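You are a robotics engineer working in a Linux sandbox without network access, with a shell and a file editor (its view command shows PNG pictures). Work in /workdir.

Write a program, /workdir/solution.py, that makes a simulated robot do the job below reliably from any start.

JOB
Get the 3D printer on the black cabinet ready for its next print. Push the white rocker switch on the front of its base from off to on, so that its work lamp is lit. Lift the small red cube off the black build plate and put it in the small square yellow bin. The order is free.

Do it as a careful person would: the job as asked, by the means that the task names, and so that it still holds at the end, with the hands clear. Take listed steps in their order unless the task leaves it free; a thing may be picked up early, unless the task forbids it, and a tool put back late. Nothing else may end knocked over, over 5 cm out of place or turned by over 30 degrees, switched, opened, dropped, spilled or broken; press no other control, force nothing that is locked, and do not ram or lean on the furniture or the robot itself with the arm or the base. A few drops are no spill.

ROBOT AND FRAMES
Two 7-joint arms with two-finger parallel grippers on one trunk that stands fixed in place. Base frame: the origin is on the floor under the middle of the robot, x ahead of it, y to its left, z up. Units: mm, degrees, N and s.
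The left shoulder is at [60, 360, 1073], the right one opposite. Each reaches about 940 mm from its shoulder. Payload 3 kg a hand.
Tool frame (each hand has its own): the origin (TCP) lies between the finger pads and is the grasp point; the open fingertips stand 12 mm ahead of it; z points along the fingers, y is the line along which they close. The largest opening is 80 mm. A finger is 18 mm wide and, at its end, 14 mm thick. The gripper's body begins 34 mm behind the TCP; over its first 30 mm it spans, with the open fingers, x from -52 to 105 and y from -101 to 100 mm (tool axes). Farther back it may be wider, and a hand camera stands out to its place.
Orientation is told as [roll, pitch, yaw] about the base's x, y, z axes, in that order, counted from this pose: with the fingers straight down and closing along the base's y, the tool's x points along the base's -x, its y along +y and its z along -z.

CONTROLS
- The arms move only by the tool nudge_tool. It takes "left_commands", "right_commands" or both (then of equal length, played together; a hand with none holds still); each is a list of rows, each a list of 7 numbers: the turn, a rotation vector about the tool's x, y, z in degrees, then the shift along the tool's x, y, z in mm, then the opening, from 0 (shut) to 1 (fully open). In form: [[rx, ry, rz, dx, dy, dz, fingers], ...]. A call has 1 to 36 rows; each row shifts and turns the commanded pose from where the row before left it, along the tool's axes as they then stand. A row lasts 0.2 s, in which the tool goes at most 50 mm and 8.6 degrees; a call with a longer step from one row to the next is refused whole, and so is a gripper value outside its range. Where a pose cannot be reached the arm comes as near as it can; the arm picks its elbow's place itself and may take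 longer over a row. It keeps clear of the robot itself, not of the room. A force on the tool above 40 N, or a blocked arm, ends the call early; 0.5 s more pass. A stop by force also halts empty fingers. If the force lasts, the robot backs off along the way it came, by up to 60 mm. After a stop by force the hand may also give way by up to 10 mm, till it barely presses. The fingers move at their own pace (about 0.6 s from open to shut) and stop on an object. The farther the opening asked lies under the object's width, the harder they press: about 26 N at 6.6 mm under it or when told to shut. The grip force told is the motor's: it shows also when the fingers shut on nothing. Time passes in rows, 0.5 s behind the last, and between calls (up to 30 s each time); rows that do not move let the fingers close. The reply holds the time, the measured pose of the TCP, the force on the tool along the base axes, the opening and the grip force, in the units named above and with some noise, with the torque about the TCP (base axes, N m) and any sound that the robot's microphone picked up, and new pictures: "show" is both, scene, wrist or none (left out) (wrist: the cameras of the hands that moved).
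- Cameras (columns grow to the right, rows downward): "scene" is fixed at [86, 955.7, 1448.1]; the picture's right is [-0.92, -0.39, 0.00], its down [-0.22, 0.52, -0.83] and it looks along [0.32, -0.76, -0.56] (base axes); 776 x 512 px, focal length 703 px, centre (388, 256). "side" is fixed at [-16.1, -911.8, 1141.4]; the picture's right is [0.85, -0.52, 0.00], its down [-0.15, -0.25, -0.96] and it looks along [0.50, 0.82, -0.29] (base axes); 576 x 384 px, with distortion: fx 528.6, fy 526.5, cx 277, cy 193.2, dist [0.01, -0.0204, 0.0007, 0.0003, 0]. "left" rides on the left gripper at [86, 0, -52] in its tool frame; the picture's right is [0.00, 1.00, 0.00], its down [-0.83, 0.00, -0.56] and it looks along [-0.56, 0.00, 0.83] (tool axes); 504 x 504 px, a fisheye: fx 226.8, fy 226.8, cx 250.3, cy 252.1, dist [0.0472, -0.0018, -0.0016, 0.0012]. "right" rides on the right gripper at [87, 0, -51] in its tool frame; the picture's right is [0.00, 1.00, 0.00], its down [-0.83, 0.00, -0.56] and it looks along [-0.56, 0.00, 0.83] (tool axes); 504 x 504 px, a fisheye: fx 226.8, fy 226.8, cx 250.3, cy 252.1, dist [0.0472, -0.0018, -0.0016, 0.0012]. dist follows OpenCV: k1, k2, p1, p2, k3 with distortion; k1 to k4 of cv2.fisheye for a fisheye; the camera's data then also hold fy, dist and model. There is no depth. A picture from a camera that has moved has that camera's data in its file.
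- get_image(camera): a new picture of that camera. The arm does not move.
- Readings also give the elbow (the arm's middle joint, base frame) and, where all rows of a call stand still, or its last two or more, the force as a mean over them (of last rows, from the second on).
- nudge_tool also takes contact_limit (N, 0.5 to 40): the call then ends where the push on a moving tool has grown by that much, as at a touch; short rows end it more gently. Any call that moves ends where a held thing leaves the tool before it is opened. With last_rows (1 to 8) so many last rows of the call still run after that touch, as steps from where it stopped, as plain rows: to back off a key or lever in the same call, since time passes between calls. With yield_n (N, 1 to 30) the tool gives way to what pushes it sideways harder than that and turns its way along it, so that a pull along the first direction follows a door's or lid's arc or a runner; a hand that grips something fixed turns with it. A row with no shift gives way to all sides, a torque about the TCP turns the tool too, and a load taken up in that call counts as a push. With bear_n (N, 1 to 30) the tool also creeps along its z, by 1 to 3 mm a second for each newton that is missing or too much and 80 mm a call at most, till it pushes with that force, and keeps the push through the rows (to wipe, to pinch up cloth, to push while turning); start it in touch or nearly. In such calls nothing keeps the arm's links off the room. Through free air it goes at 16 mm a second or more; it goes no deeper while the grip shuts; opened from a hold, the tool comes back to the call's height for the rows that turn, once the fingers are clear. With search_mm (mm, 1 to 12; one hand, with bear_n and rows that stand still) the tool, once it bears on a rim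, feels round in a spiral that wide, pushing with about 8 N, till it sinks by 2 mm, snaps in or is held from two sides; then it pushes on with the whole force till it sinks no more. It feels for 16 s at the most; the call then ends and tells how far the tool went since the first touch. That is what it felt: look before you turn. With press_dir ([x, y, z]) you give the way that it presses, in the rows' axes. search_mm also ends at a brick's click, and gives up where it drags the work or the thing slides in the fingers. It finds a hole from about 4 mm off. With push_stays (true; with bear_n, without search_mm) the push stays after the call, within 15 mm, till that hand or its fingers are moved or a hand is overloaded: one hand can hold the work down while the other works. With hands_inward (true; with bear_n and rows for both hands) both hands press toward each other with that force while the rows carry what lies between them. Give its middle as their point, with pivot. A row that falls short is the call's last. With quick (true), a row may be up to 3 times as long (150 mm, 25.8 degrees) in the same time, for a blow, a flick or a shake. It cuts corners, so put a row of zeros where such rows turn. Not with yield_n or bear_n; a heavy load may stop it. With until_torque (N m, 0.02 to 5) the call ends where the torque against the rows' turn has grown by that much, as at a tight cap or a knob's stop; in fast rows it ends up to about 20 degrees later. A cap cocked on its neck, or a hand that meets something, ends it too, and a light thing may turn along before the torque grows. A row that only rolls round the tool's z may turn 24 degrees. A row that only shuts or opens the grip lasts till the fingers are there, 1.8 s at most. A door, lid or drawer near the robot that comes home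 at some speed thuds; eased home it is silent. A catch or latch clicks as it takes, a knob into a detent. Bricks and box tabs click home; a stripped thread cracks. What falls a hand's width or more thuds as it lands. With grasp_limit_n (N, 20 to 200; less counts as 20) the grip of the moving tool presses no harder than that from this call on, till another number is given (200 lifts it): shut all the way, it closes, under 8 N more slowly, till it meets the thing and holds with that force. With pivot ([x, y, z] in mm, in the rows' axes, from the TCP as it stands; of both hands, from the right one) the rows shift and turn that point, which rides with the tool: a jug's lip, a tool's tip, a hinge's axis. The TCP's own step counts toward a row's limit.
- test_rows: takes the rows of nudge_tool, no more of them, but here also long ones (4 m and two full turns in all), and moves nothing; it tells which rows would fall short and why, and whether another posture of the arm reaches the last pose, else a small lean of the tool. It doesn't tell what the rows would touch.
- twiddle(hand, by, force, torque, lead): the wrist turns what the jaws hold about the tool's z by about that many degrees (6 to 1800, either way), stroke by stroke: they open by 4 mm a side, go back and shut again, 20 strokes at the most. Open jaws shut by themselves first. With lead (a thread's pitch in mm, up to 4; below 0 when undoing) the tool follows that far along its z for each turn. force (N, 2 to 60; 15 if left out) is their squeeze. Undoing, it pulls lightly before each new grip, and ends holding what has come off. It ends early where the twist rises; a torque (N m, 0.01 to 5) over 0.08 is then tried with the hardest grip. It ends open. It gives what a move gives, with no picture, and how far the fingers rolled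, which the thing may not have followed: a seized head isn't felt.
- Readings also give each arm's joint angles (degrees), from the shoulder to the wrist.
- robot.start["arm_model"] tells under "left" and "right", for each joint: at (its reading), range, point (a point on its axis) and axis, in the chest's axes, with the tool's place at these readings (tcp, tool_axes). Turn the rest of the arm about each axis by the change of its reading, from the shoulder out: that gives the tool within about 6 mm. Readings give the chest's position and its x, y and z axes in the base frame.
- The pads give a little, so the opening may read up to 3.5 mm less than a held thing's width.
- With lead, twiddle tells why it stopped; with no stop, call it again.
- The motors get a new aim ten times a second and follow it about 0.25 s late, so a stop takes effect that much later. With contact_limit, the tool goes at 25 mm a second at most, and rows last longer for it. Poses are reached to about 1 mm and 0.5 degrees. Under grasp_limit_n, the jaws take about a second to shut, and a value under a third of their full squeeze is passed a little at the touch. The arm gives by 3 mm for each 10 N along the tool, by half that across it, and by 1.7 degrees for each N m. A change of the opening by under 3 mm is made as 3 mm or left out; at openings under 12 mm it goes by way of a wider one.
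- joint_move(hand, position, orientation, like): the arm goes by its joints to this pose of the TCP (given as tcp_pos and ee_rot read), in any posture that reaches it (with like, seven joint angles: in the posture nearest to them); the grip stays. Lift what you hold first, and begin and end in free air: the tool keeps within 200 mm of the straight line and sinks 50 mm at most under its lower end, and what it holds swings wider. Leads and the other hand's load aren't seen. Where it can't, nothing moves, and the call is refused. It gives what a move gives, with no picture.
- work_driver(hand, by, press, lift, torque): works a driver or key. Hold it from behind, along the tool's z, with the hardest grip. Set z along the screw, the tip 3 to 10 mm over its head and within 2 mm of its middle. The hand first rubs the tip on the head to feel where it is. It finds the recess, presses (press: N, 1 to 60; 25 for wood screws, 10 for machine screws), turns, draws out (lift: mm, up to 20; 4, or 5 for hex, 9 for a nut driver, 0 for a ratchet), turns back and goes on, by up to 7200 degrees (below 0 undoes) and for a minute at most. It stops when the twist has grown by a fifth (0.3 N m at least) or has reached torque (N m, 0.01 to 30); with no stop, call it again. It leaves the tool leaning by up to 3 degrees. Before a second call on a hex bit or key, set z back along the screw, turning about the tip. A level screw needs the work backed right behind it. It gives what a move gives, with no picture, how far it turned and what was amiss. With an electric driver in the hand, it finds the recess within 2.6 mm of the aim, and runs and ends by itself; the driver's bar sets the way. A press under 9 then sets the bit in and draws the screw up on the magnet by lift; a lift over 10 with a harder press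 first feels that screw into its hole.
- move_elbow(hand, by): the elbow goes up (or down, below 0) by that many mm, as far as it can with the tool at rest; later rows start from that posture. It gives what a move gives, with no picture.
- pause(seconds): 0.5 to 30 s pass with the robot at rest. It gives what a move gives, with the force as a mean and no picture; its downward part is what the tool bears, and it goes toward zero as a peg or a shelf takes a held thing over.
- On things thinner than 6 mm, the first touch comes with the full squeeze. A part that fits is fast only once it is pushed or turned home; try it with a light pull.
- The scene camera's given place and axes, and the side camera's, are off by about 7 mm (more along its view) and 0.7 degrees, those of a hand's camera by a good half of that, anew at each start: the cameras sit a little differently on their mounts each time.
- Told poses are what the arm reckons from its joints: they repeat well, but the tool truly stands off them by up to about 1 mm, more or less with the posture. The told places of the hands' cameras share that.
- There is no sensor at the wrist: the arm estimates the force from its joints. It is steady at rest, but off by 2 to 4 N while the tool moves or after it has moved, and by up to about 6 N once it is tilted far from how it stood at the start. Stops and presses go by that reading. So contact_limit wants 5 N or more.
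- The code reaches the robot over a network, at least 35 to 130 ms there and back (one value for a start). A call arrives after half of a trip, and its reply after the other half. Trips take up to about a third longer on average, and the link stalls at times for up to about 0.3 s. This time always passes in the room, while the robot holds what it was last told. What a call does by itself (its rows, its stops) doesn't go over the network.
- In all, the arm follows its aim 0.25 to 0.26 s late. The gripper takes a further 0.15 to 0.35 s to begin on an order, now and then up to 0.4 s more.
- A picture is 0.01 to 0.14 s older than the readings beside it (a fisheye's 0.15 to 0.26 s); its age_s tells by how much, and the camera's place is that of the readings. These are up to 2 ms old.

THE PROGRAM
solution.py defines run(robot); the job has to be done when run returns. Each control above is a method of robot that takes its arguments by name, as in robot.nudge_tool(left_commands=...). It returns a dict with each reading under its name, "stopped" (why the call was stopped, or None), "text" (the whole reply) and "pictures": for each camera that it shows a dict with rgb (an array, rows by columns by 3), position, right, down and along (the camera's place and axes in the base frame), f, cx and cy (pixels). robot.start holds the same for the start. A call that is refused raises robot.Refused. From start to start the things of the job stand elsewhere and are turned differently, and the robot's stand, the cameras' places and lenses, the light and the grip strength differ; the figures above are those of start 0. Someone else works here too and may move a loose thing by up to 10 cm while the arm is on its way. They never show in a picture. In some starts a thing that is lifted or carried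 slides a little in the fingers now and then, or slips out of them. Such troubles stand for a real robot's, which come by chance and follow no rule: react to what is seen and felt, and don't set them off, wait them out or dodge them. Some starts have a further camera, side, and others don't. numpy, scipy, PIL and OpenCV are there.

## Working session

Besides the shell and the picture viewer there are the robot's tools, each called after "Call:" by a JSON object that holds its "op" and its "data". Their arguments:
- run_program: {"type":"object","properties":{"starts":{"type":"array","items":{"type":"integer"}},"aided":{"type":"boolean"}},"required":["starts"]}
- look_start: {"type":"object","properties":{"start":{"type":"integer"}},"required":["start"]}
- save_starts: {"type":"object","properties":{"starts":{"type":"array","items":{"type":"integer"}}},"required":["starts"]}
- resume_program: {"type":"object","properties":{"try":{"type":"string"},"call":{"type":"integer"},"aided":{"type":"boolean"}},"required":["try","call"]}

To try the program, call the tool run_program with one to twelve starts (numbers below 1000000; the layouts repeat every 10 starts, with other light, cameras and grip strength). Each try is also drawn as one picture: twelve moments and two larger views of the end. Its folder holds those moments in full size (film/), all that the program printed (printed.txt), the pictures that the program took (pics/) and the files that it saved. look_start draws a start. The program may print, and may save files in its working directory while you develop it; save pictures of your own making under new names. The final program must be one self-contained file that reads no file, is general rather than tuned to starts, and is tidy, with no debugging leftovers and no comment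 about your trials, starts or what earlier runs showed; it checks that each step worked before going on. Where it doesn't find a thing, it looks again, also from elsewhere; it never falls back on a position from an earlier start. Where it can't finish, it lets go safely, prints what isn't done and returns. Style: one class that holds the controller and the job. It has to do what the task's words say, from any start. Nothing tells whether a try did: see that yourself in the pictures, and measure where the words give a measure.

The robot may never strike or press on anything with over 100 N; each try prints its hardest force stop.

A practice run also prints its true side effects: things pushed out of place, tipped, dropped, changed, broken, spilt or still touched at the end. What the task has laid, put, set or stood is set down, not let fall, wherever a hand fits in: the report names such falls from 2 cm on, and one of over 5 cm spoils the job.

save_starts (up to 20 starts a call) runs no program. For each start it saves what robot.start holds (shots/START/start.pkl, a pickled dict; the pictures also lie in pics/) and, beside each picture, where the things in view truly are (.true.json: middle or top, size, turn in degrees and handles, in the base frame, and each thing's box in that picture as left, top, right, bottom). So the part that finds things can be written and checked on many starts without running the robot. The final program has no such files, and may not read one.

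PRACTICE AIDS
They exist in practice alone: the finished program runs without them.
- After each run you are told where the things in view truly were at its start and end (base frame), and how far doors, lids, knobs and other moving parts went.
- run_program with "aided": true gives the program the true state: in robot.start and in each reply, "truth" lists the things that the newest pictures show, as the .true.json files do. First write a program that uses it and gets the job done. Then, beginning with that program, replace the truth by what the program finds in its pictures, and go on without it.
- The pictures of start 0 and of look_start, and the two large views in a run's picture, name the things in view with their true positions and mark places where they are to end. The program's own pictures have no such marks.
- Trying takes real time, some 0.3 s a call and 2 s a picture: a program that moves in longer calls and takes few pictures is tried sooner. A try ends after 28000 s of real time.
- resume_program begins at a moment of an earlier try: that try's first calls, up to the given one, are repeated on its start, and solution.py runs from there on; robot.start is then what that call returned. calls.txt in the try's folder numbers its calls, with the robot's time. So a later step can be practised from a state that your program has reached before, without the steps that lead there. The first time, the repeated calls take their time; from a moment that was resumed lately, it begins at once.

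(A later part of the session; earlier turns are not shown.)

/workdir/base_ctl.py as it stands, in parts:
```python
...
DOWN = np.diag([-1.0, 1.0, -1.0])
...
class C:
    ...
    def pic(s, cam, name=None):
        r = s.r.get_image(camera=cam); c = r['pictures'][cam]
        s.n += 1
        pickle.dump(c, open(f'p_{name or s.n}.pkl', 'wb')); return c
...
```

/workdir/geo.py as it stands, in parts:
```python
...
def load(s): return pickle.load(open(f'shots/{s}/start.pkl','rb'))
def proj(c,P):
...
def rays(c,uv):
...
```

Call:
{"op": "run_program", "data": {"starts": [0], "aided": true}}

```text
start 0: the program ran to its end; ended at 22 s after 26 calls; force stops 0; side effects: none; picture: runs/002_start0/film.png
truly, at the start (base frame, mm): three-d printer light switch middle [575.0, -150.0, 651.0], turned to -12.0 degrees (shut -12.0, open 12.0); test cube middle [763.0, -20.0, 747.0], turned -90.0 degrees; printed bin middle [523.0, 334.0, 620.0], turned 85.0 degrees; filament feed tube middle [744.0, -302.0, 1018.0]; print head middle [716.0, -170.0, 831.0], slid to -0.0 (shut -14.0, open 280.0); print head cable middle [727.0, 25.0, 905.0]; filament dryer dry button middle [721.0, -397.0, 812.0], slid to -0.0 (shut 0.0, open 3.0); three-d printer print button middle [596.0, -236.0, 665.0], slid to -0.0 (shut 0.0, open 3.0); three-d printer file button middle [596.0, -274.0, 665.0], slid to -0.0 (shut 0.0, open 3.0); three-d printer heat button middle [578.0, -236.0, 649.0], slid to -0.0 (shut 0.0, open 3.0); three-d printer purge button middle [578.0, -274.0, 649.0], slid to -0.0 (shut 0.0, open 3.0); masking tape roll middle [533.0, -350.0, 620.0], turned 60.0 degrees; printer gantry middle [787.0, 58.0, 814.0], slid to -0.0 (shut -16.0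, open 240.0); three-d printer belt knob middle [491.0, -16.0, 672.0], turned to 135.0 degrees (shut 0.0, open 270.0); tape scrap middle [476.0, -187.0, 600.0], turned -15.0 degrees; three-d printer power switch middle [650.0, 186.0, 646.0], turned to 12.0 degrees (shut -12.0, open 12.0)
truly, at the end (base frame, mm): three-d printer light switch middle [575.0, -150.0, 651.0], turned to -12.0 degrees (shut -12.0, open 12.0); test cube middle [763.0, -20.0, 747.0], turned -90.0 degrees; printed bin middle [523.0, 334.0, 620.0], turned 85.0 degrees; print head cable middle [727.0, 25.0, 905.0]; filament feed tube middle [744.0, -302.0, 1018.0]; print head middle [716.0, -170.0, 831.0], slid to -0.0 (shut -14.0, open 280.0); three-d printer belt knob middle [491.0, -16.0, 672.0], turned to 135.0 degrees (shut 0.0, open 270.0); printer gantry middle [787.0, 58.0, 814.0], slid to -0.0 (shut -16.0, open 240.0); filament dryer dry button middle [721.0, -397.0, 812.0], slid to -0.0 (shut 0.0, open 3.0); three-d printer print button middle [596.0, -236.0, 665.0], slid to -0.0 (shut 0.0, open 3.0); three-d printer file button middle [596.0, -274.0, 665.0], slid to -0.0 (shut 0.0, open 3.0); three-d printer heat button middle [578.0, -236.0, 649.0], slid to -0.0 (shut 0.0, open 3.0); three-d printer purge button middle [578.0, -274.0, 649.0], slid to -0.0 (shut 0.0, open 3.0); soldering mat middle [455.0, -558.0, 763.0], turned -89.0 degrees; masking tape roll middle [533.0, -350.0, 620.0], turned 60.0 degrees; tape scrap middle [511.0, -39.0, 600.0], turned -65.0 degrees
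truly, parts that move: three-d printer light switch turns from -12 (shut) to 12 (open) degrees: -12 at the start, -12 to -12 on the way, -12 at the end; print head slides from -14 (shut) to 280 (open) mm: -0 at the start, -0 to -0 on the way, -0 at the end; filament dryer dry button slides from 0 (shut) to 3 (open) mm: -0 at the start, -0 to -0 on the way, -0 at the end; three-d printer print button slides from 0 (shut) to 3 (open) mm: -0 at the start, -0 to -0 on the way, -0 at the end; three-d printer file button slides from 0 (shut) to 3 (open) mm: -0 at the start, -0 to -0 on the way, -0 at the end; three-d printer heat button slides from 0 (shut) to 3 (open) mm: -0 at the start, -0 to -0 on the way, -0 at the end; three-d printer purge button slides from 0 (shut) to 3 (open) mm: -0 at the start, -0 to -0 on the way, -0 at the end; printer gantry slides from -16 (shut) to 240 (open) mm: -0 at the start, -0 to -0 on the way, -0 at the end
st cube', 'centre': [763.0, -20.0, 747.0], 'size': [25.0
right to [ 450 -150  900] at [ 449.7 -149.4  900.4] [-0.1, -0.1, -0.1] F [1.4, -0.8, 0.4] gap 80.0 J [15.5, -0.1, 12.9, 148.1, -0.2, 32.0, 28.6] stop None
right to [ 560 -150  800] at [ 560.2 -150.3  799.4] [0.0, 0.1, 0.0] F [-2.0, 0.3, -2.0] gap 80.0 J [14.2, 27.0, 7.7, 127.8, -8.0, 25.8, 28.3] stop None
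right to [ 570 -150  720] at [ 569.5 -149.2  720.2] [0.0, 0.0, 0.0] F [-1.1, 2.4, -2.2] gap 80.0 J [16.2, 39.5, 5.0, 122.1, -9.9, 18.8, 29.5] stop None
right to [ 570 -150  690] at [ 570.2 -150.4  689.8] [0.1, -0.2, 0.0] F [-0.7, -1.1, -1.3] gap 0.0 J [16.9, 44.1, 4.1, 120.0, -10.4, 16.0, 29.8] stop None
time_s: 6.0
left_tcp_pos: [491.6, 208.3, 998.6]
left_ee_rot: [0.0, 0.0, -0.1]
left_contact_force: [-2.3, 0.0, 0.8]
left_wrist_torque: [-0.06, -0.12, -0.13]
left_finger_gap: 80.0
left_grasp_force: 0.0
left_joint angles: [13.0, -9.9, 6.3, 141.3, 1.5, 48.6, 18.2]
left_elbow: [84.0, 345.0, 1398.0]
right_tcp_pos: [570.2, -150.4, 689.8]
right_ee_rot: [0.1, -0.2, 0.0]
right_contact_force: [-0.7, -1.1, -1.3]
right_wrist_torque: [-0.08, -0.12, -0.02]
right_finger_gap: 0.0
right_grasp_force: 19.0
right_joint angles: [16.9, 44.1, 4.1, 120.0, -10.4, 16.0, 29.8]
right_elbow: [325.1, -272.9, 1242.9]
right joints allow a turn about the tool's z of: [140.0, -270.0]
chest position: [0.1, -0.0, 1073.0]
chest axes: [[1.0, 0.0, 0.0], [0.0, 1.0, 0.0], [0.0, 0.0, 1.0]]
right to [ 450 -250 1000] at [ 451.9 -250.4 1000.5] [0.0, 0.2, 0.0] F [0.2, -1.4, -2.6] gap 80.0 J [9.4, -18.9, 6.2, 150.0, 2.7, 49.0, 13.5] stop None
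left to [520 -20 950] at [519.9 -21.  950.1] [0.1, -20.0, 0.2] F [-2.6, 1.8, 0.0] gap 80.0 J [25.7, 12.9, 15.2, 125.6, -33.1, 30.6, 67.4] stop None
left to [560 -20 850] at [560.2 -18.8 850.1] [-0.4, -39.9, -0.2] F [-2.5, -0.5, 0.4] gap 80.0 J [64.4, 32.0, -30.3, 118.7, -79.9, 9.9, 119.1] stop None
left to [640 -20 840] at [639.9 -20.8 840.3] [0.1, -39.7, 0.0] F [-2.5, -0.3, -0.6] gap 80.0 J [52.9, 39.9, -23.8, 106.7, -67.5, 9.4, 103.4] stop None
left to [600 -20 850] at [599.7 -19.8 849.9] [0.3, -70.2, -0.1] F [-0.7, 0.4, -2.3] gap 80.0 J [108.4, 91.6, -76.3, 122.7, -25.1, -17.2, 119.9] stop None
left to [ 600  -20 1000] at [ 599.1  -20.3 1000.4] [0.2, -50.0, -0.4] F [-0.8, -0.9, -1.8] gap 80.0 J [99.9, 33.9, -69.1, 124.5, -35.3, 3.4, 80.3] stop None
left to [ 500   30 1000] at [500.7  30.9 999.4] [-112.3, -89.7, 112.4] F [1.3, -1.6, -4.5] gap 80.0 J [134.2, 99.1, -81.0, 151.0, 1.1, -17.3, 102.0] stop None
```

```bash
cd /workdir; ls runs/002_start0 runs/002_start0/pics; cat runs/002_start0/calls.txt | head -8; cat > show.py <<'E'
import sys, pickle, numpy as np, cv2
def show(run,names,out,n=3,sc=1.3):
    ims=[]
    for k in names:
        im=pickle.load(open(f'{run}/p_{k}.pkl','rb'))['rgb'][:,:,::-1].copy()
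        im=cv2.resize(im,None,fx=sc,fy=sc,interpolation=cv2.INTER_CUBIC); cv2.putText(im,k,(5,25),0,1,(0,255,0),2); ims.append(im)
    H=max(i.shape[0] for i in ims);W=max(i.shape[1] for i in ims)
    ims=[cv2.copyMakeBorder(i,0,H-i.shape[0],0,W-i.shape[1],0) for i in ims]
    while len(ims)%n: ims.append(np.zeros_like(ims[0]))
    cv2.imwrite(out,np.vstack([np.hstack(ims[i:i+n]) for i in range(0,len(ims),n)]))
if __name__=='__main__': show(sys.argv[1],sys.argv[2].split(','),sys.argv[3],int(sys.argv[4]) if len(sys.argv)>4 else 3,float(sys.argv[5]) if len(sys.argv)>5 else 1.3)
E
D=$(dirname $(find runs/002_start0 -name p_r1.pkl)); echo $D; python3 show.py $D r1,r2,r3,r4 v/a.png 2 1.5;  python3 show.py $D l1,l2,l3,l4,l5,l6 v/b.png 3 1.3
```

```text
runs/002_start0:
calls.txt
film
film.png
p_l1.pkl
p_l2.pkl
p_l3.pkl
p_l4.pkl
p_l5.pkl
p_l6.pkl
p_r1.pkl
p_r2.pkl
p_r3.pkl
p_r4.pkl
p_r5.pkl
p_s1.pkl
p_s2.pkl
p_s3.pkl
p_s4.pkl
pics
printed.txt
solution.py

runs/002_start0/pics:
000_left.json
000_left.png
000_right.json
000_right.png
000_scene.json
000_scene.png
000_side.json
000_side.png
002_right.json
002_right.png
004_right.json
004_right.png
006_right.json
006_right.png
009_right.json
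009_right.png
010_scene.json
010_scene.png
011_side.json
011_side.png
015_left.json
015_left.png
017_left.json
017_left.png
019_left.json
019_left.png
020_side.json
020_side.png
021_scene.json
021_scene.png
023_left.json
023_left.png
025_left.json
025_left.png
028_left.json
028_left.png
029_right.json
029_right.png
1 1.4 s nudge_tool
2 1.5 s get_image
3 3.2 s nudge_tool
4 3.3 s get_image
5 4.5 s nudge_tool
6 4.7 s get_image
7 6.0 s nudge_tool
8 6.1 s get_image
runs/002_start0
```

View /workdir/v/a.png

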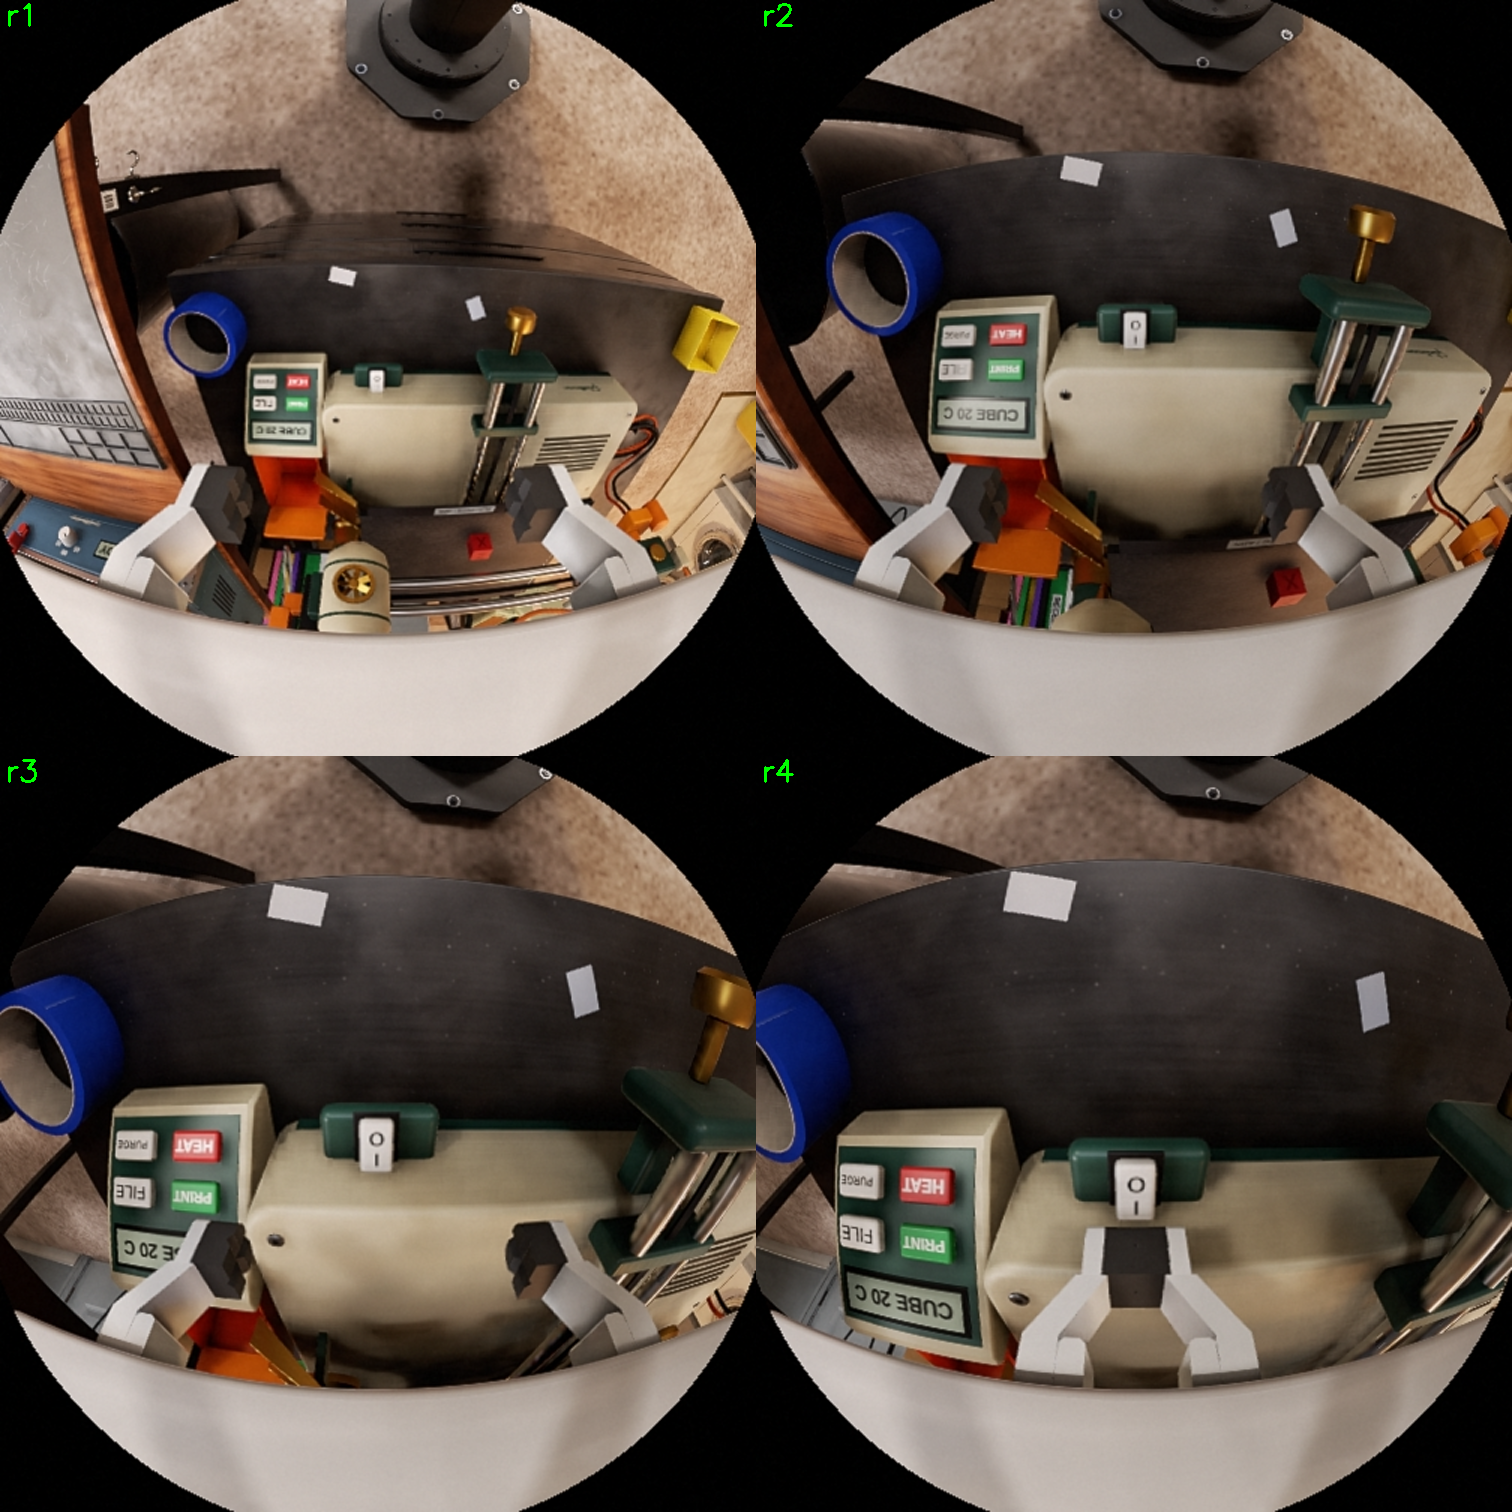

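View /workdir/v/b.png

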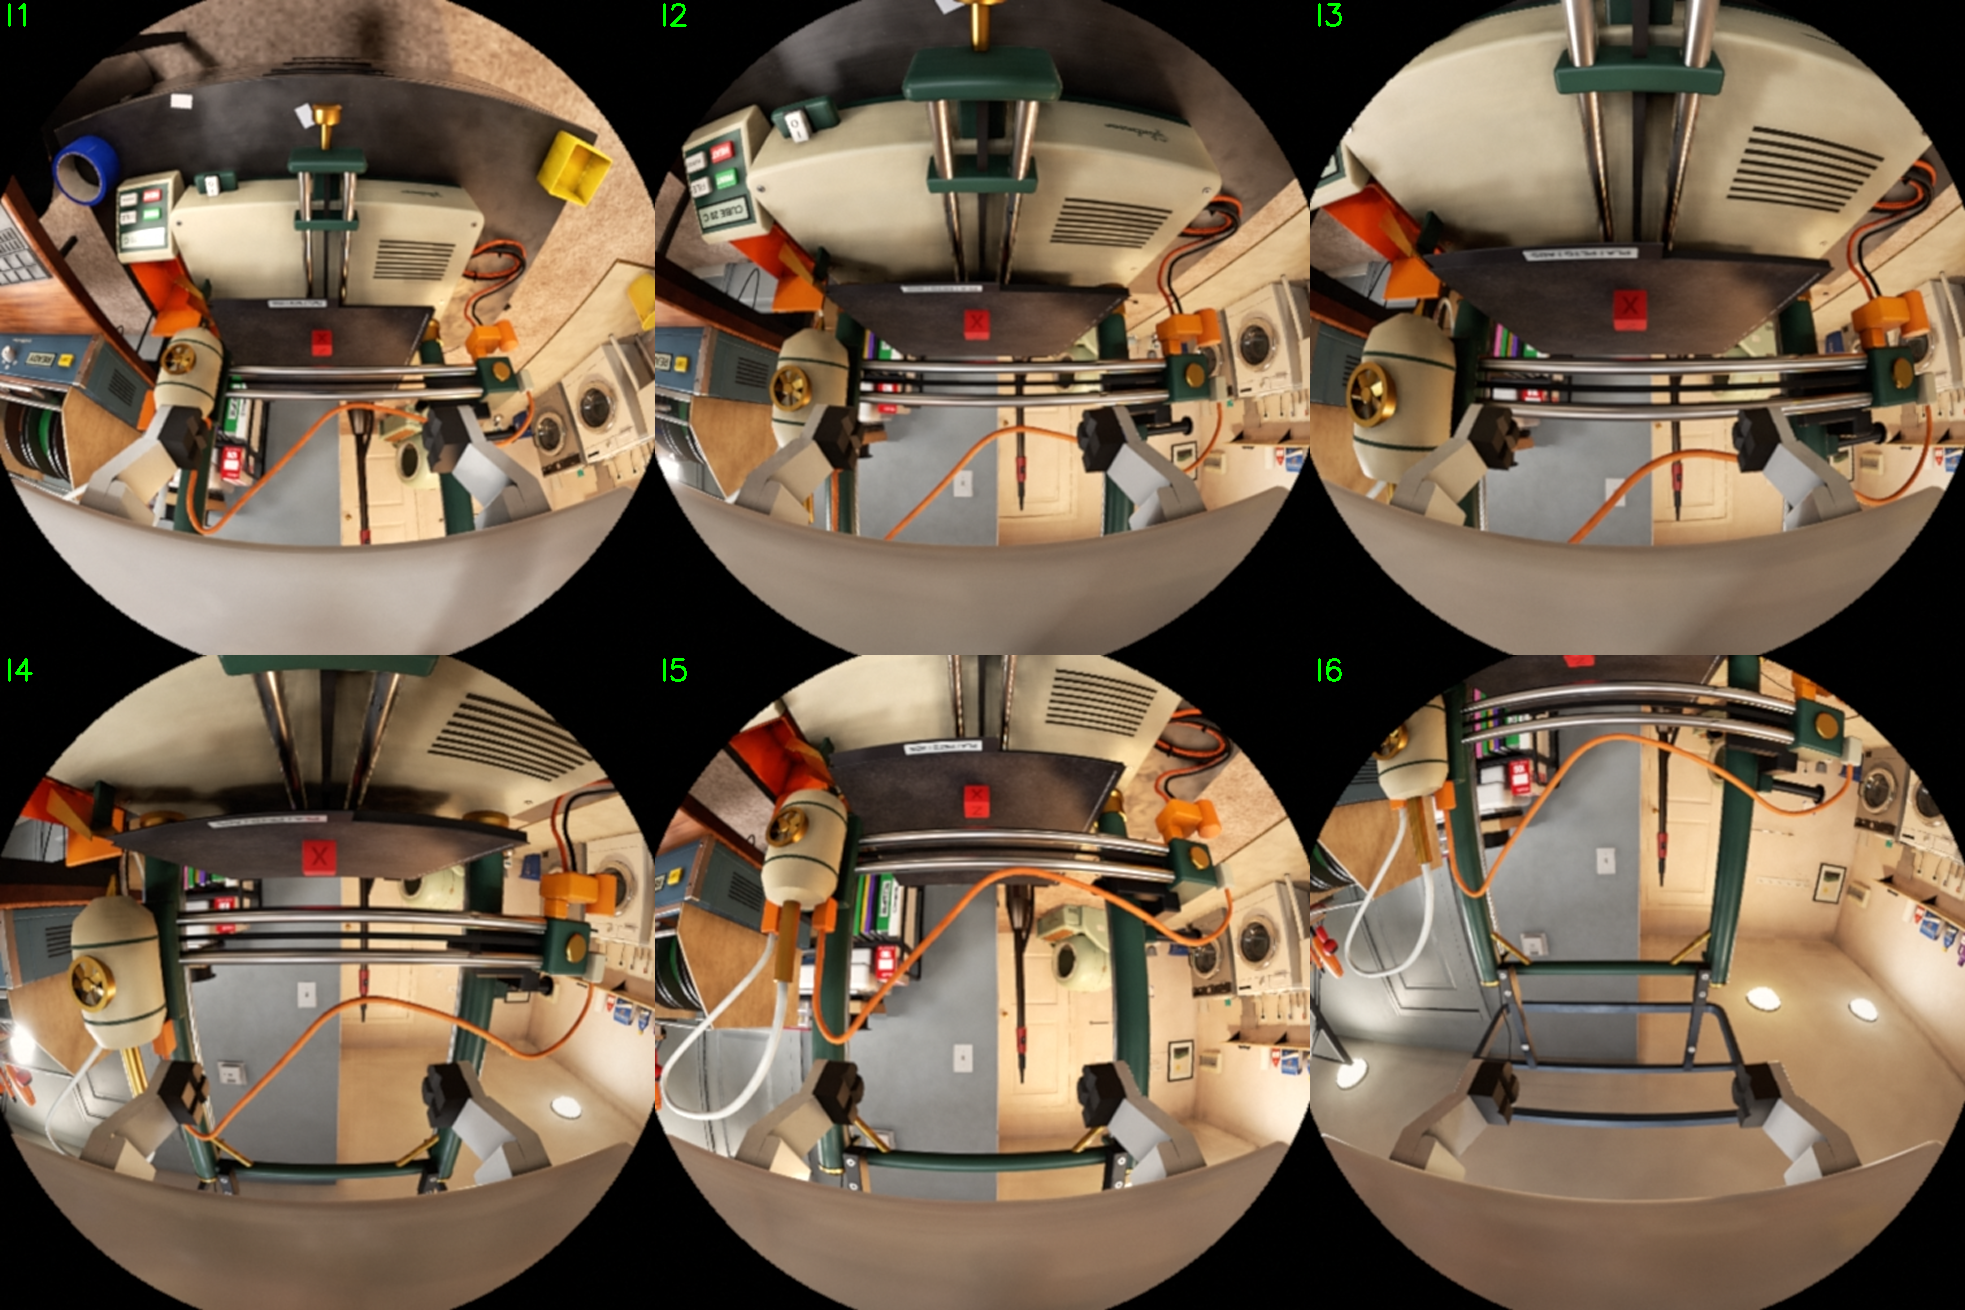

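```bash
cd /workdir; cat > t1.py <<'E'
from geo import *
R='runs/002_start0'
L=lambda k:pickle.load(open(f'{R}/p_{k}.pkl','rb'))
def tri(obs,sc=1.3):
    A=np.zeros((3,3));b=np.zeros(3);rs=[]
    for k,(u,v) in obs.items():
        c=L(k);d=rays(c,[[(u+.5)/sc-.5,(v+.5)/sc-.5]])[0];M=np.eye(3)-np.outer(d,d);A+=M;b+=M@c['position'];rs.append((M,c['position']))
    p=np.linalg.solve(A,b);return p.round(1),[round(np.linalg.norm(M@(p-o)),1) for M,o in rs]
print('lower',tri(dict(l1=(322,369),l2=(322,361),l3=(322,361),l4=(322,260),l5=(322,180))))
print('upper',tri(dict(l1=(322,392),l2=(322,397),l3=(322,413),l4=(322,302),l5=(322,205))))
print('cable',tri(dict(l1=(365,404),l2=(367,430),l3=(375,453),l4=(370,344),l5=(365,217))))
print('cable mid',tri(dict(l1=(322,420),l2=(322,446),l3=(322,474),l4=(322,364),l5=(322,235))))
print('tab',tri(dict(l1=(338,299),l2=(341,284),l3=(352,244),l4=(354,155),l5=(345,85))))
print('plate corner L',tri(dict(l1=(433,309),l2=(472,288),l3=(520,263),l4=(527,177),l5=(467,108))))
print('mid bracket', tri(dict(l1=(327,222),l2=(327,183),l3=(328,82))))
print('front bracket', tri(dict(l1=(327,160),l2=(327,82))))
print('head fan',tri(dict(l1=(178,357),l2=(135,388),l3=(60,394),l4=(92,328),l5=(131,173))))
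print('head right edge',tri(dict(l2=(190,365),l3=(140,365),l4=(160,283),l5=(190,165))))
print('lampbar',tri(dict(l6=(310,465),l5=(330,700))))
print('O',tri(dict(r1=(376,378),r2=(379,325),r3=(377,383),r4=(380,429)),1.5))
print('I',tri(dict(r2=(378,338),r3=(377,404),r4=(380,453)),1.5))
print('far L',tri(dict(r2=(368,348),r3=(361,415),r4=(361,463)),1.5))
print('far R',tri(dict(r2=(389,348),r3=(394,415),r4=(399,463)),1.5))
print('near L',tri(dict(r2=(368,312),r3=(359,362),r4=(360,403)),1.5))
print('screw',tri(dict(r1=(335,421),r2=(309,395),r3=(276,484),r4=(263,542)),1.5))
print('ledge corner',tri(dict(r1=(355,364),r2=(342,304),r3=(321,348),r4=(313,382)),1.5))
print('ledge corner far',tri(dict(r1=(356,386),r2=(343,341),r3=(325,401),r4=(319,445)),1.5))
print('ledge corner far2',tri(dict(r1=(401,386),r2=(418,341),r3=(434,401),r4=(447,445)),1.5))
print('cube',[ (k,proj(L(k),[763,-20,747]).round(1)*1.3) for k in ['l1','l2','l3','l4','l5']])
E
python3 t1.py; python3 show.py runs/002_start0 s1,s2,s3,s4 v/a.png 2 1.3
```

```text
lower (array([764.7, -23.7, 788.1]), [np.float64(1.3), np.float64(4.3), np.float64(1.7), np.float64(3.8), np.float64(1.9)])
upper (array([755.6, -23.5, 824.7]), [np.float64(1.1), np.float64(3.1), np.float64(2.5), np.float64(0.9), np.float64(0.6)])
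cable (array([727.4,  15.3, 852.4]), [np.float64(7.9), np.float64(1.4), np.float64(4.2), np.float64(2.4), np.float64(2.6)])
cable mid (array([731.6, -23.1, 867.7]), [np.float64(1.3), np.float64(0.4), np.float64(2.0), np.float64(1.4), np.float64(0.2)])
tab (array([692.8,  -4.3, 728.6]), [np.float64(0.8), np.float64(2.8), np.float64(0.8), np.float64(1.0), np.float64(1.9)])
plate corner L (array([709.8, 124.5, 724.5]), [np.float64(4.1), np.float64(2.2), np.float64(2.7), np.float64(1.8), np.float64(1.7)])
mid bracket (array([608.9, -18.8, 690.9]), [np.float64(2.0), np.float64(0.7), np.float64(1.4)])
front bracket (array([526.3, -19. , 707.7]), [np.float64(0.4), np.float64(0.4)])
head fan (array([ 675.2, -176.4,  825.6]), [np.float64(1.6), np.float64(1.2), np.float64(1.0), np.float64(1.4), np.float64(1.0)])
head right edge (array([ 710.2, -140.7,  800.9]), [np.float64(3.8), np.float64(0.5), np.float64(3.9), np.float64(0.1)])
lampbar (array([ 962.2,  -14.4, 1835. ]), [np.float64(3.7), np.float64(3.7)])
O (array([ 566.9, -150.2,  651.2]), [np.float64(0.3), np.float64(0.3), np.float64(0.2), np.float64(0.1)])
I (array([ 573.7, -150.3,  656.7]), [np.float64(0.3), np.float64(0.2), np.float64(0.2)])
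far L (array([ 582.7, -157.3,  653.5]), [np.float64(0.1), np.float64(0.1), np.float64(0.1)])
far R (array([ 582.6, -142.8,  653.7]), [np.float64(0.5), np.float64(0.4), np.float64(0.1)])
near L (array([ 561. , -157.5,  643.6]), [np.float64(0.5), np.float64(0.6), np.float64(0.1)])
screw (array([ 602.7, -194.9,  679. ]), [np.float64(1.0), np.float64(0.2), np.float64(0.5), np.float64(0.5)])
ledge corner (array([ 556.8, -174.5,  638.2]), [np.float64(1.5), np.float64(0.8), np.float64(0.8), np.float64(1.3)])
ledge corner far (array([ 580.6, -173.9,  646.5]), [np.float64(1.4), np.float64(0.6), np.float64(0.7), np.float64(0.5)])
ledge corner far2 (array([ 581.6, -123. ,  645.3]), [np.float64(0.3), np.float64(0.3), np.float64(0.3), np.float64(0.1)])
cube [('l1', array([[325.52, 342.16]])), ('l2', array([[326.43, 326.56]])), ('l3', array([[324.61, 310.7 ]])), ('l4', array([[325.  , 204.88]])), ('l5', array([[325.52, 146.51]]))]
```

View /workdir/v/a.png

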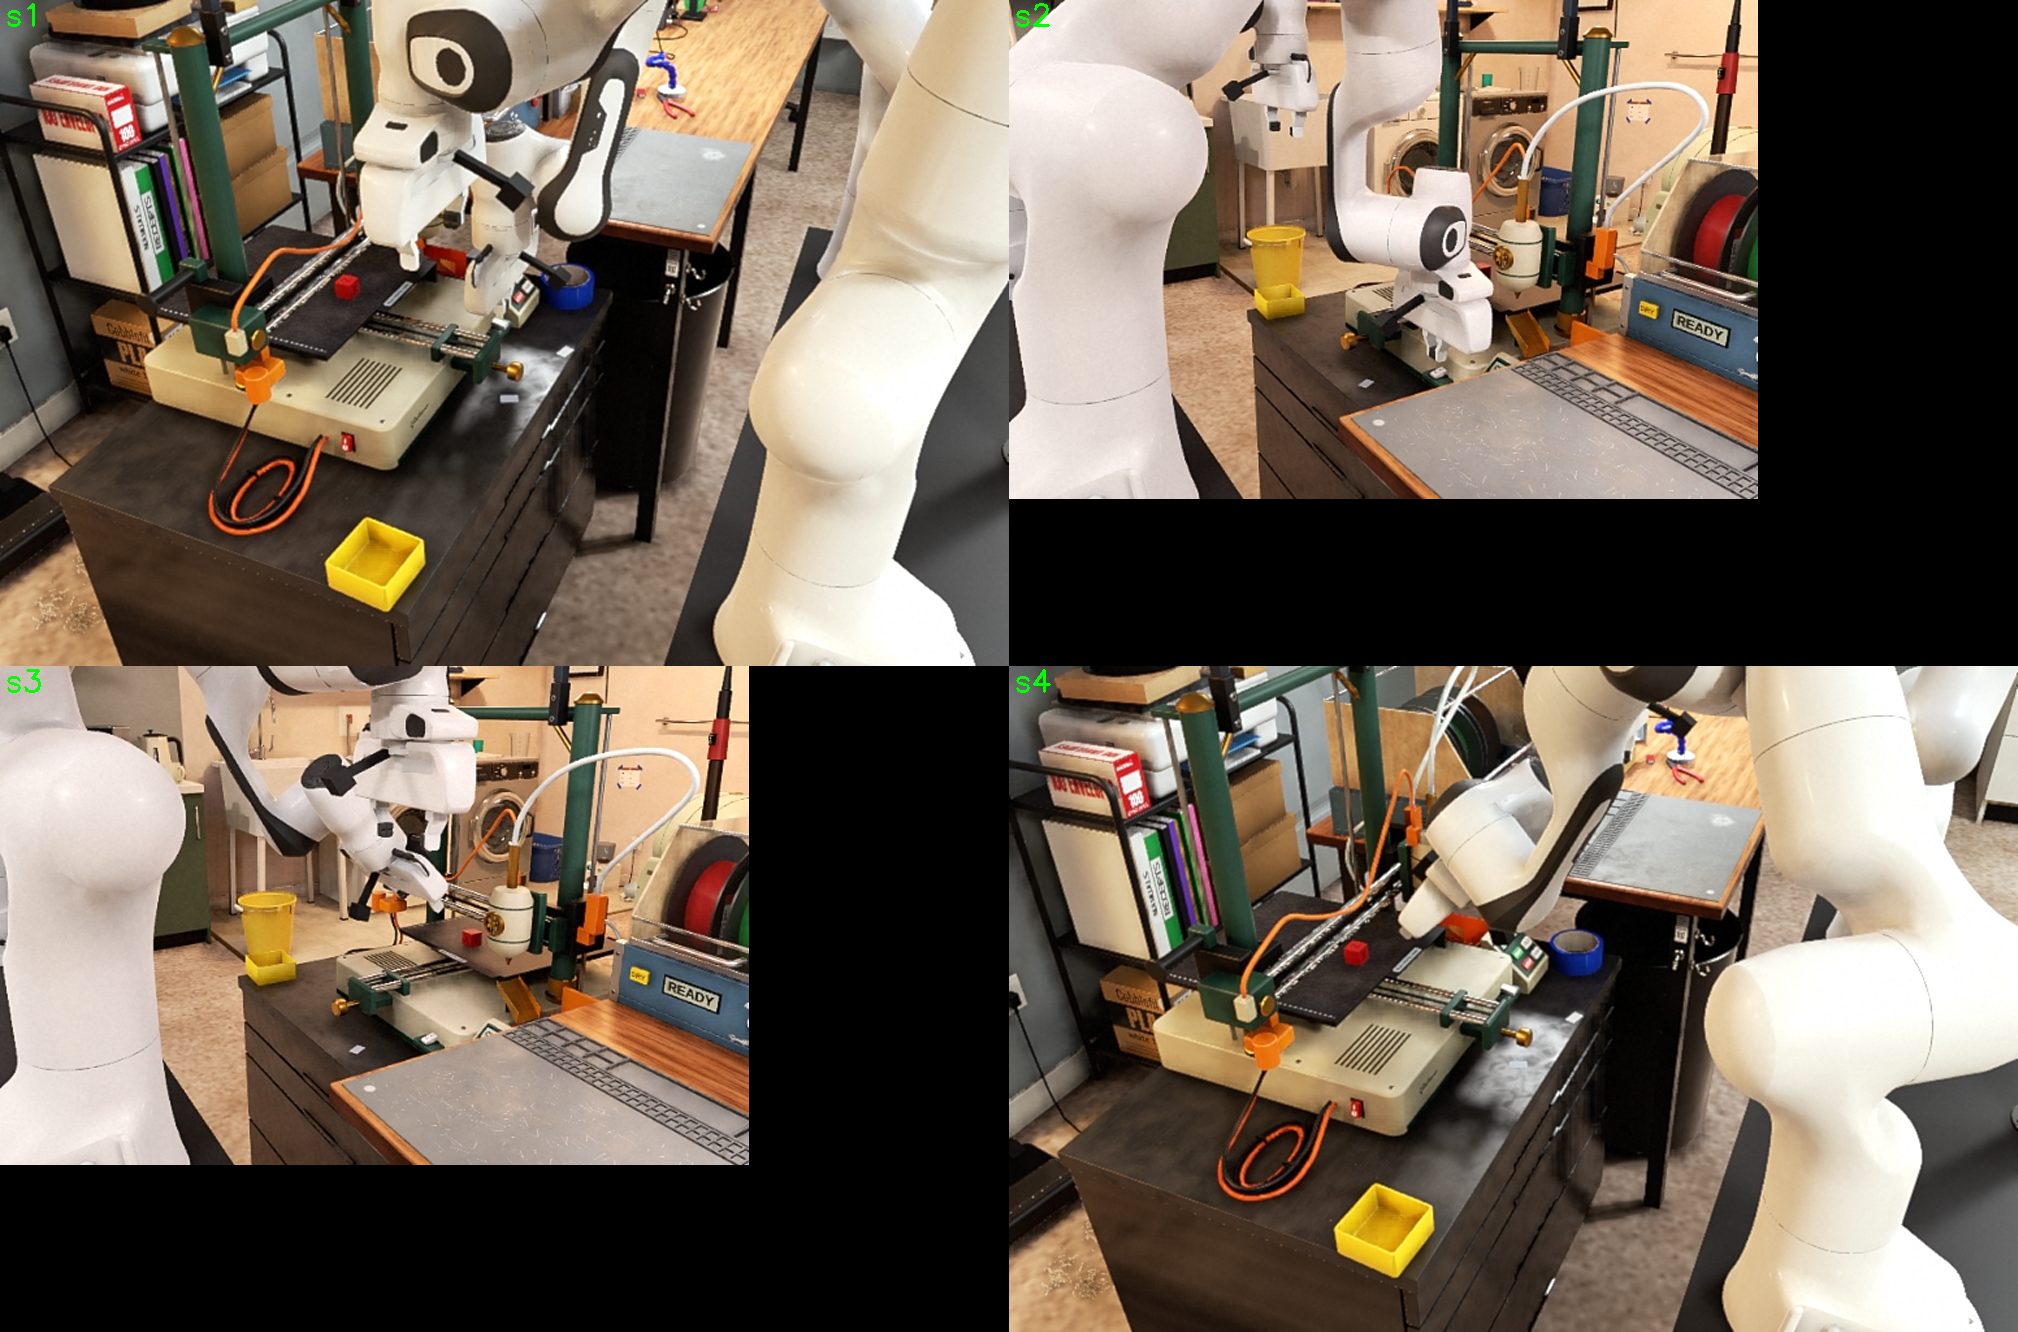

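```bash
cd /workdir; cat > t2.py <<'E'
from geo import *
from base_ctl import *
np.set_printoptions(suppress=True,linewidth=200)
for s in range(20):
    d=load(s); o=[]
    for h in ['left','right']:
        c=d['pictures'][h];p=np.array(d[h+'_tcp_pos']);R=Rot.from_euler('xyz',d[h+'_ee_rot'],degrees=True).as_matrix()@DOWN
        o+=[(R.T@(c['position']-p)).round(1),(R.T@c['along']).round(3),c['f'],c['cx'],c['cy']]
    print(s,*o,c['dist'])
ims=[]
for s,h in [(4,'left'),(5,'right'),(5,'left'),(7,'left'),(8,'right'),(10,'left'),(12,'left'),(16,'left')]:
    d=load(s);c=d['pictures']['scene'];p=np.array(d[h+'_tcp_pos']);R=Rot.from_euler('xyz',d[h+'_ee_rot'],degrees=True).as_matrix()@DOWN
    u=proj(c,p+R@[20,0,-55])[0];k=np.linalg.norm(p-c['position'])/c['f']
    sc=2.2*k; M=np.array([[sc,0,250-sc*u[0]],[0,sc,250-sc*u[1]]])
    im=cv2.warpAffine(c['rgb'][:,:,::-1],M,(500,500),flags=cv2.INTER_CUBIC)
    def line(a,b,col):
        q=proj(c,[p+R@a,p+R@b])*sc+M[:,2];cv2.line(im,tuple(q[0].astype(int)),tuple(q[1].astype(int)),col,1)
    for x in (-52,0,105): line([x,0,12],[x,0,-120],(0,255,0))
    for z in (0,-34,-64,-94): line([-52,0,z],[105,0,z],(0,0,255))
    cv2.putText(im,f'{s} {h}',(5,25),0,.8,(0,255,0),2);ims.append(im)
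cv2.imwrite('v/a.png',np.vstack([np.hstack(ims[:4]),np.hstack(ims[4:])]))
E
python3 t2.py
```

```text
0 [ 87.    0.  -52.1] [-0.563  0.     0.827] 226.8 250.3 252.1 [ 86.8  -1.3 -51.2] [-0.562 -0.     0.827] 226.8 250.3 252.1 [ 0.0472 -0.0018 -0.0016  0.0012]
1 [ 85.8   0.5 -52.3] [-0.562  0.     0.828] 226.8 250.3 252.1 [ 87.9   0.2 -51.8] [-0.562 -0.     0.827] 226.8 250.3 252.1 [ 0.0472 -0.0018 -0.0016  0.0012]
2 [ 86.5   0.3 -52. ] [-0.563  0.002  0.826] 226.8 250.3 252.1 [ 87.4  -0.5 -51.7] [-0.563  0.001  0.826] 226.8 250.3 252.1 [ 0.0472 -0.0018 -0.0016  0.0012]
3 [ 85.6   0.3 -51.5] [-0.562 -0.     0.827] 226.8 250.3 252.1 [ 87.    0.6 -51.8] [-0.562 -0.     0.827] 226.8 250.3 252.1 [ 0.0472 -0.0018 -0.0016  0.0012]
4 [ 86.3  -0.7 -52.3] [-0.561 -0.001  0.828] 226.8 250.3 252.1 [ 85.7   1.2 -51.9] [-0.561 -0.001  0.828] 226.8 250.3 252.1 [ 0.0472 -0.0018 -0.0016  0.0012]
5 [ 86.3   0.2 -52. ] [-0.562 -0.     0.827] 226.8 250.3 252.1 [ 87.    0.8 -52. ] [-0.562 -0.001  0.827] 226.8 250.3 252.1 [ 0.0472 -0.0018 -0.0016  0.0012]
6 [ 86.8   0.1 -52.3] [-0.562 -0.002  0.827] 226.8 250.3 252.1 [ 85.9  -1.2 -51.9] [-0.562 -0.002  0.827] 226.8 250.3 252.1 [ 0.0472 -0.0018 -0.0016  0.0012]
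7 [ 86.6   0.7 -52.4] [-0.563 -0.     0.826] 226.8 250.3 252.1 [ 87.   -0.9 -51.8] [-0.563  0.     0.827] 226.8 250.3 252.1 [ 0.0472 -0.0018 -0.0016  0.0012]
8 [ 86.9  -0.5 -52.2] [-0.562 -0.002  0.827] 226.8 250.3 252.1 [ 85.5   0.1 -52. ] [-0.562 -0.002  0.827] 226.8 250.3 252.1 [ 0.0472 -0.0018 -0.0016  0.0012]
9 [ 86.5  -0.2 -51.9] [-0.562  0.002  0.827] 226.8 250.3 252.1 [ 85.8  -0.3 -51.9] [-0.562  0.002  0.827] 226.8 250.3 252.1 [ 0.0472 -0.0018 -0.0016  0.0012]
10 [ 86.7  -0.4 -52.4] [-0.561  0.     0.828] 226.8 250.3 252.1 [ 85.   -0.9 -51.9] [-0.561  0.     0.828] 226.8 250.3 252.1 [ 0.0472 -0.0018 -0.0016  0.0012]
11 [ 86.4  -0.8 -52.1] [-0.562  0.001  0.827] 226.8 250.3 252.1 [ 85.7  -0.1 -51.2] [-0.563  0.     0.826] 226.8 250.3 252.1 [ 0.0472 -0.0018 -0.0016  0.0012]
12 [ 86.6  -0.4 -52.1] [-0.563 -0.001  0.826] 226.8 250.3 252.1 [ 85.2   1.  -52. ] [-0.563 -0.002  0.826] 226.8 250.3 252.1 [ 0.0472 -0.0018 -0.0016  0.0012]
13 [ 87.2  -0.1 -52. ] [-0.562 -0.001  0.828] 226.8 250.3 252.1 [ 85.5  -0.8 -51.9] [-0.562  0.     0.827] 226.8 250.3 252.1 [ 0.0472 -0.0018 -0.0016  0.0012]
14 [ 86.3   0.6 -52.2] [-0.563  0.     0.826] 226.8 250.3 252.1 [ 87.3  -0.7 -52. ] [-0.563  0.     0.826] 226.8 250.3 252.1 [ 0.0472 -0.0018 -0.0016  0.0012]
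15 [ 86.2  -0.5 -51.8] [-0.563  0.002  0.826] 226.8 250.3 252.1 [ 86.4   1.1 -51.9] [-0.562  0.001  0.827] 226.8 250.3 252.1 [ 0.0472 -0.0018 -0.0016  0.0012]
16 [ 86.4   0.3 -52.2] [-0.563  0.     0.827] 226.8 250.3 252.1 [ 87.3  -0.3 -51.9] [-0.561 -0.001  0.828] 226.8 250.3 252.1 [ 0.0472 -0.0018 -0.0016  0.0012]
17 [ 86.5   0.3 -52.4] [-0.563 -0.001  0.826] 226.8 250.3 252.1 [ 86.7  -0.8 -51.9] [-0.562 -0.002  0.827] 226.8 250.3 252.1 [ 0.0472 -0.0018 -0.0016  0.0012]
18 [ 86.8  -0.5 -52.4] [-0.562  0.     0.827] 226.8 250.3 252.1 [ 83.1   0.3 -49.2] [-0.563  0.001  0.827] 226.8 250.3 252.1 [ 0.0472 -0.0018 -0.0016  0.0012]
19 [ 86.1   0.1 -52.3] [-0.562  0.     0.827] 226.8 250.3 252.1 [ 86.5   1.3 -52. ] [-0.562  0.001  0.827] 226.8 250.3 252.1 [ 0.0472 -0.0018 -0.0016  0.0012]
```

View /workdir/v/a.png

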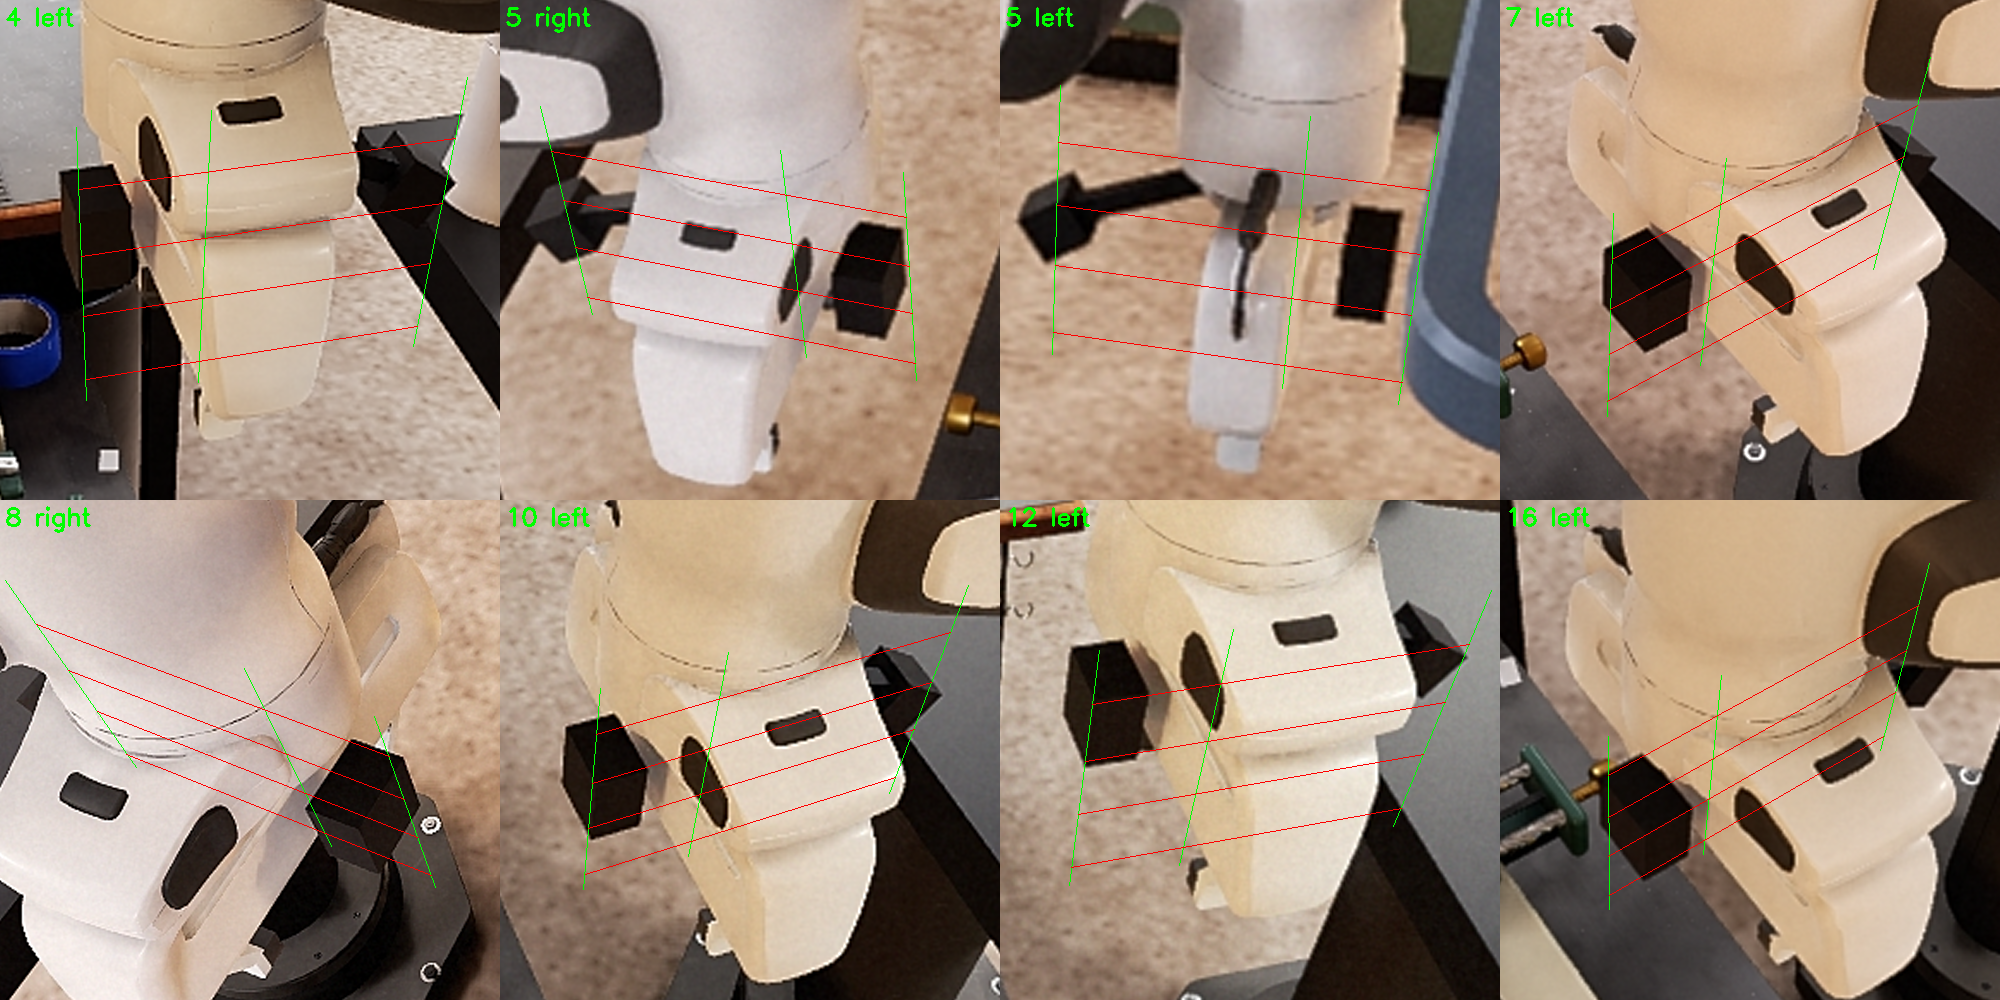

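```bash
cd /workdir; cat > t3.py <<'E'
from geo import *
R='runs/002_start0'
L=lambda k:pickle.load(open(f'{R}/p_{k}.pkl','rb'))
def crop(k,u0,v0,w,h,sc):
    im=L(k)['rgb'][v0:v0+h,u0:u0+w,::-1]; im=cv2.resize(im,None,fx=sc,fy=sc,interpolation=cv2.INTER_CUBIC)
    for u in range((u0+9)//10*10,u0+w,10): x=int((u-u0+.5)*sc); cv2.line(im,(x,0),(x,8),(0,255,0)); cv2.putText(im,str(u),(x-12,20),0,.35,(0,255,0))
    for v in range((v0+9)//10*10,v0+h,10): y=int((v-v0+.5)*sc); cv2.line(im,(0,y),(8,y),(0,255,0)); cv2.putText(im,str(v),(10,y+4),0,.35,(0,255,0))
    return im
if __name__=='__main__':
    a=np.hstack([crop('r2',205,185,100,90,6),crop('r3',205,220,100,90,6),crop('r4',205,245,100,90,6)])
    b=np.hstack([crop('r4',180,290,150,140,6),crop('r3',55,290,150,140,6)])
    cv2.imwrite('v/a.png',np.vstack([a,b]))
E
python3 t3.py
```

```text
(no output)
```

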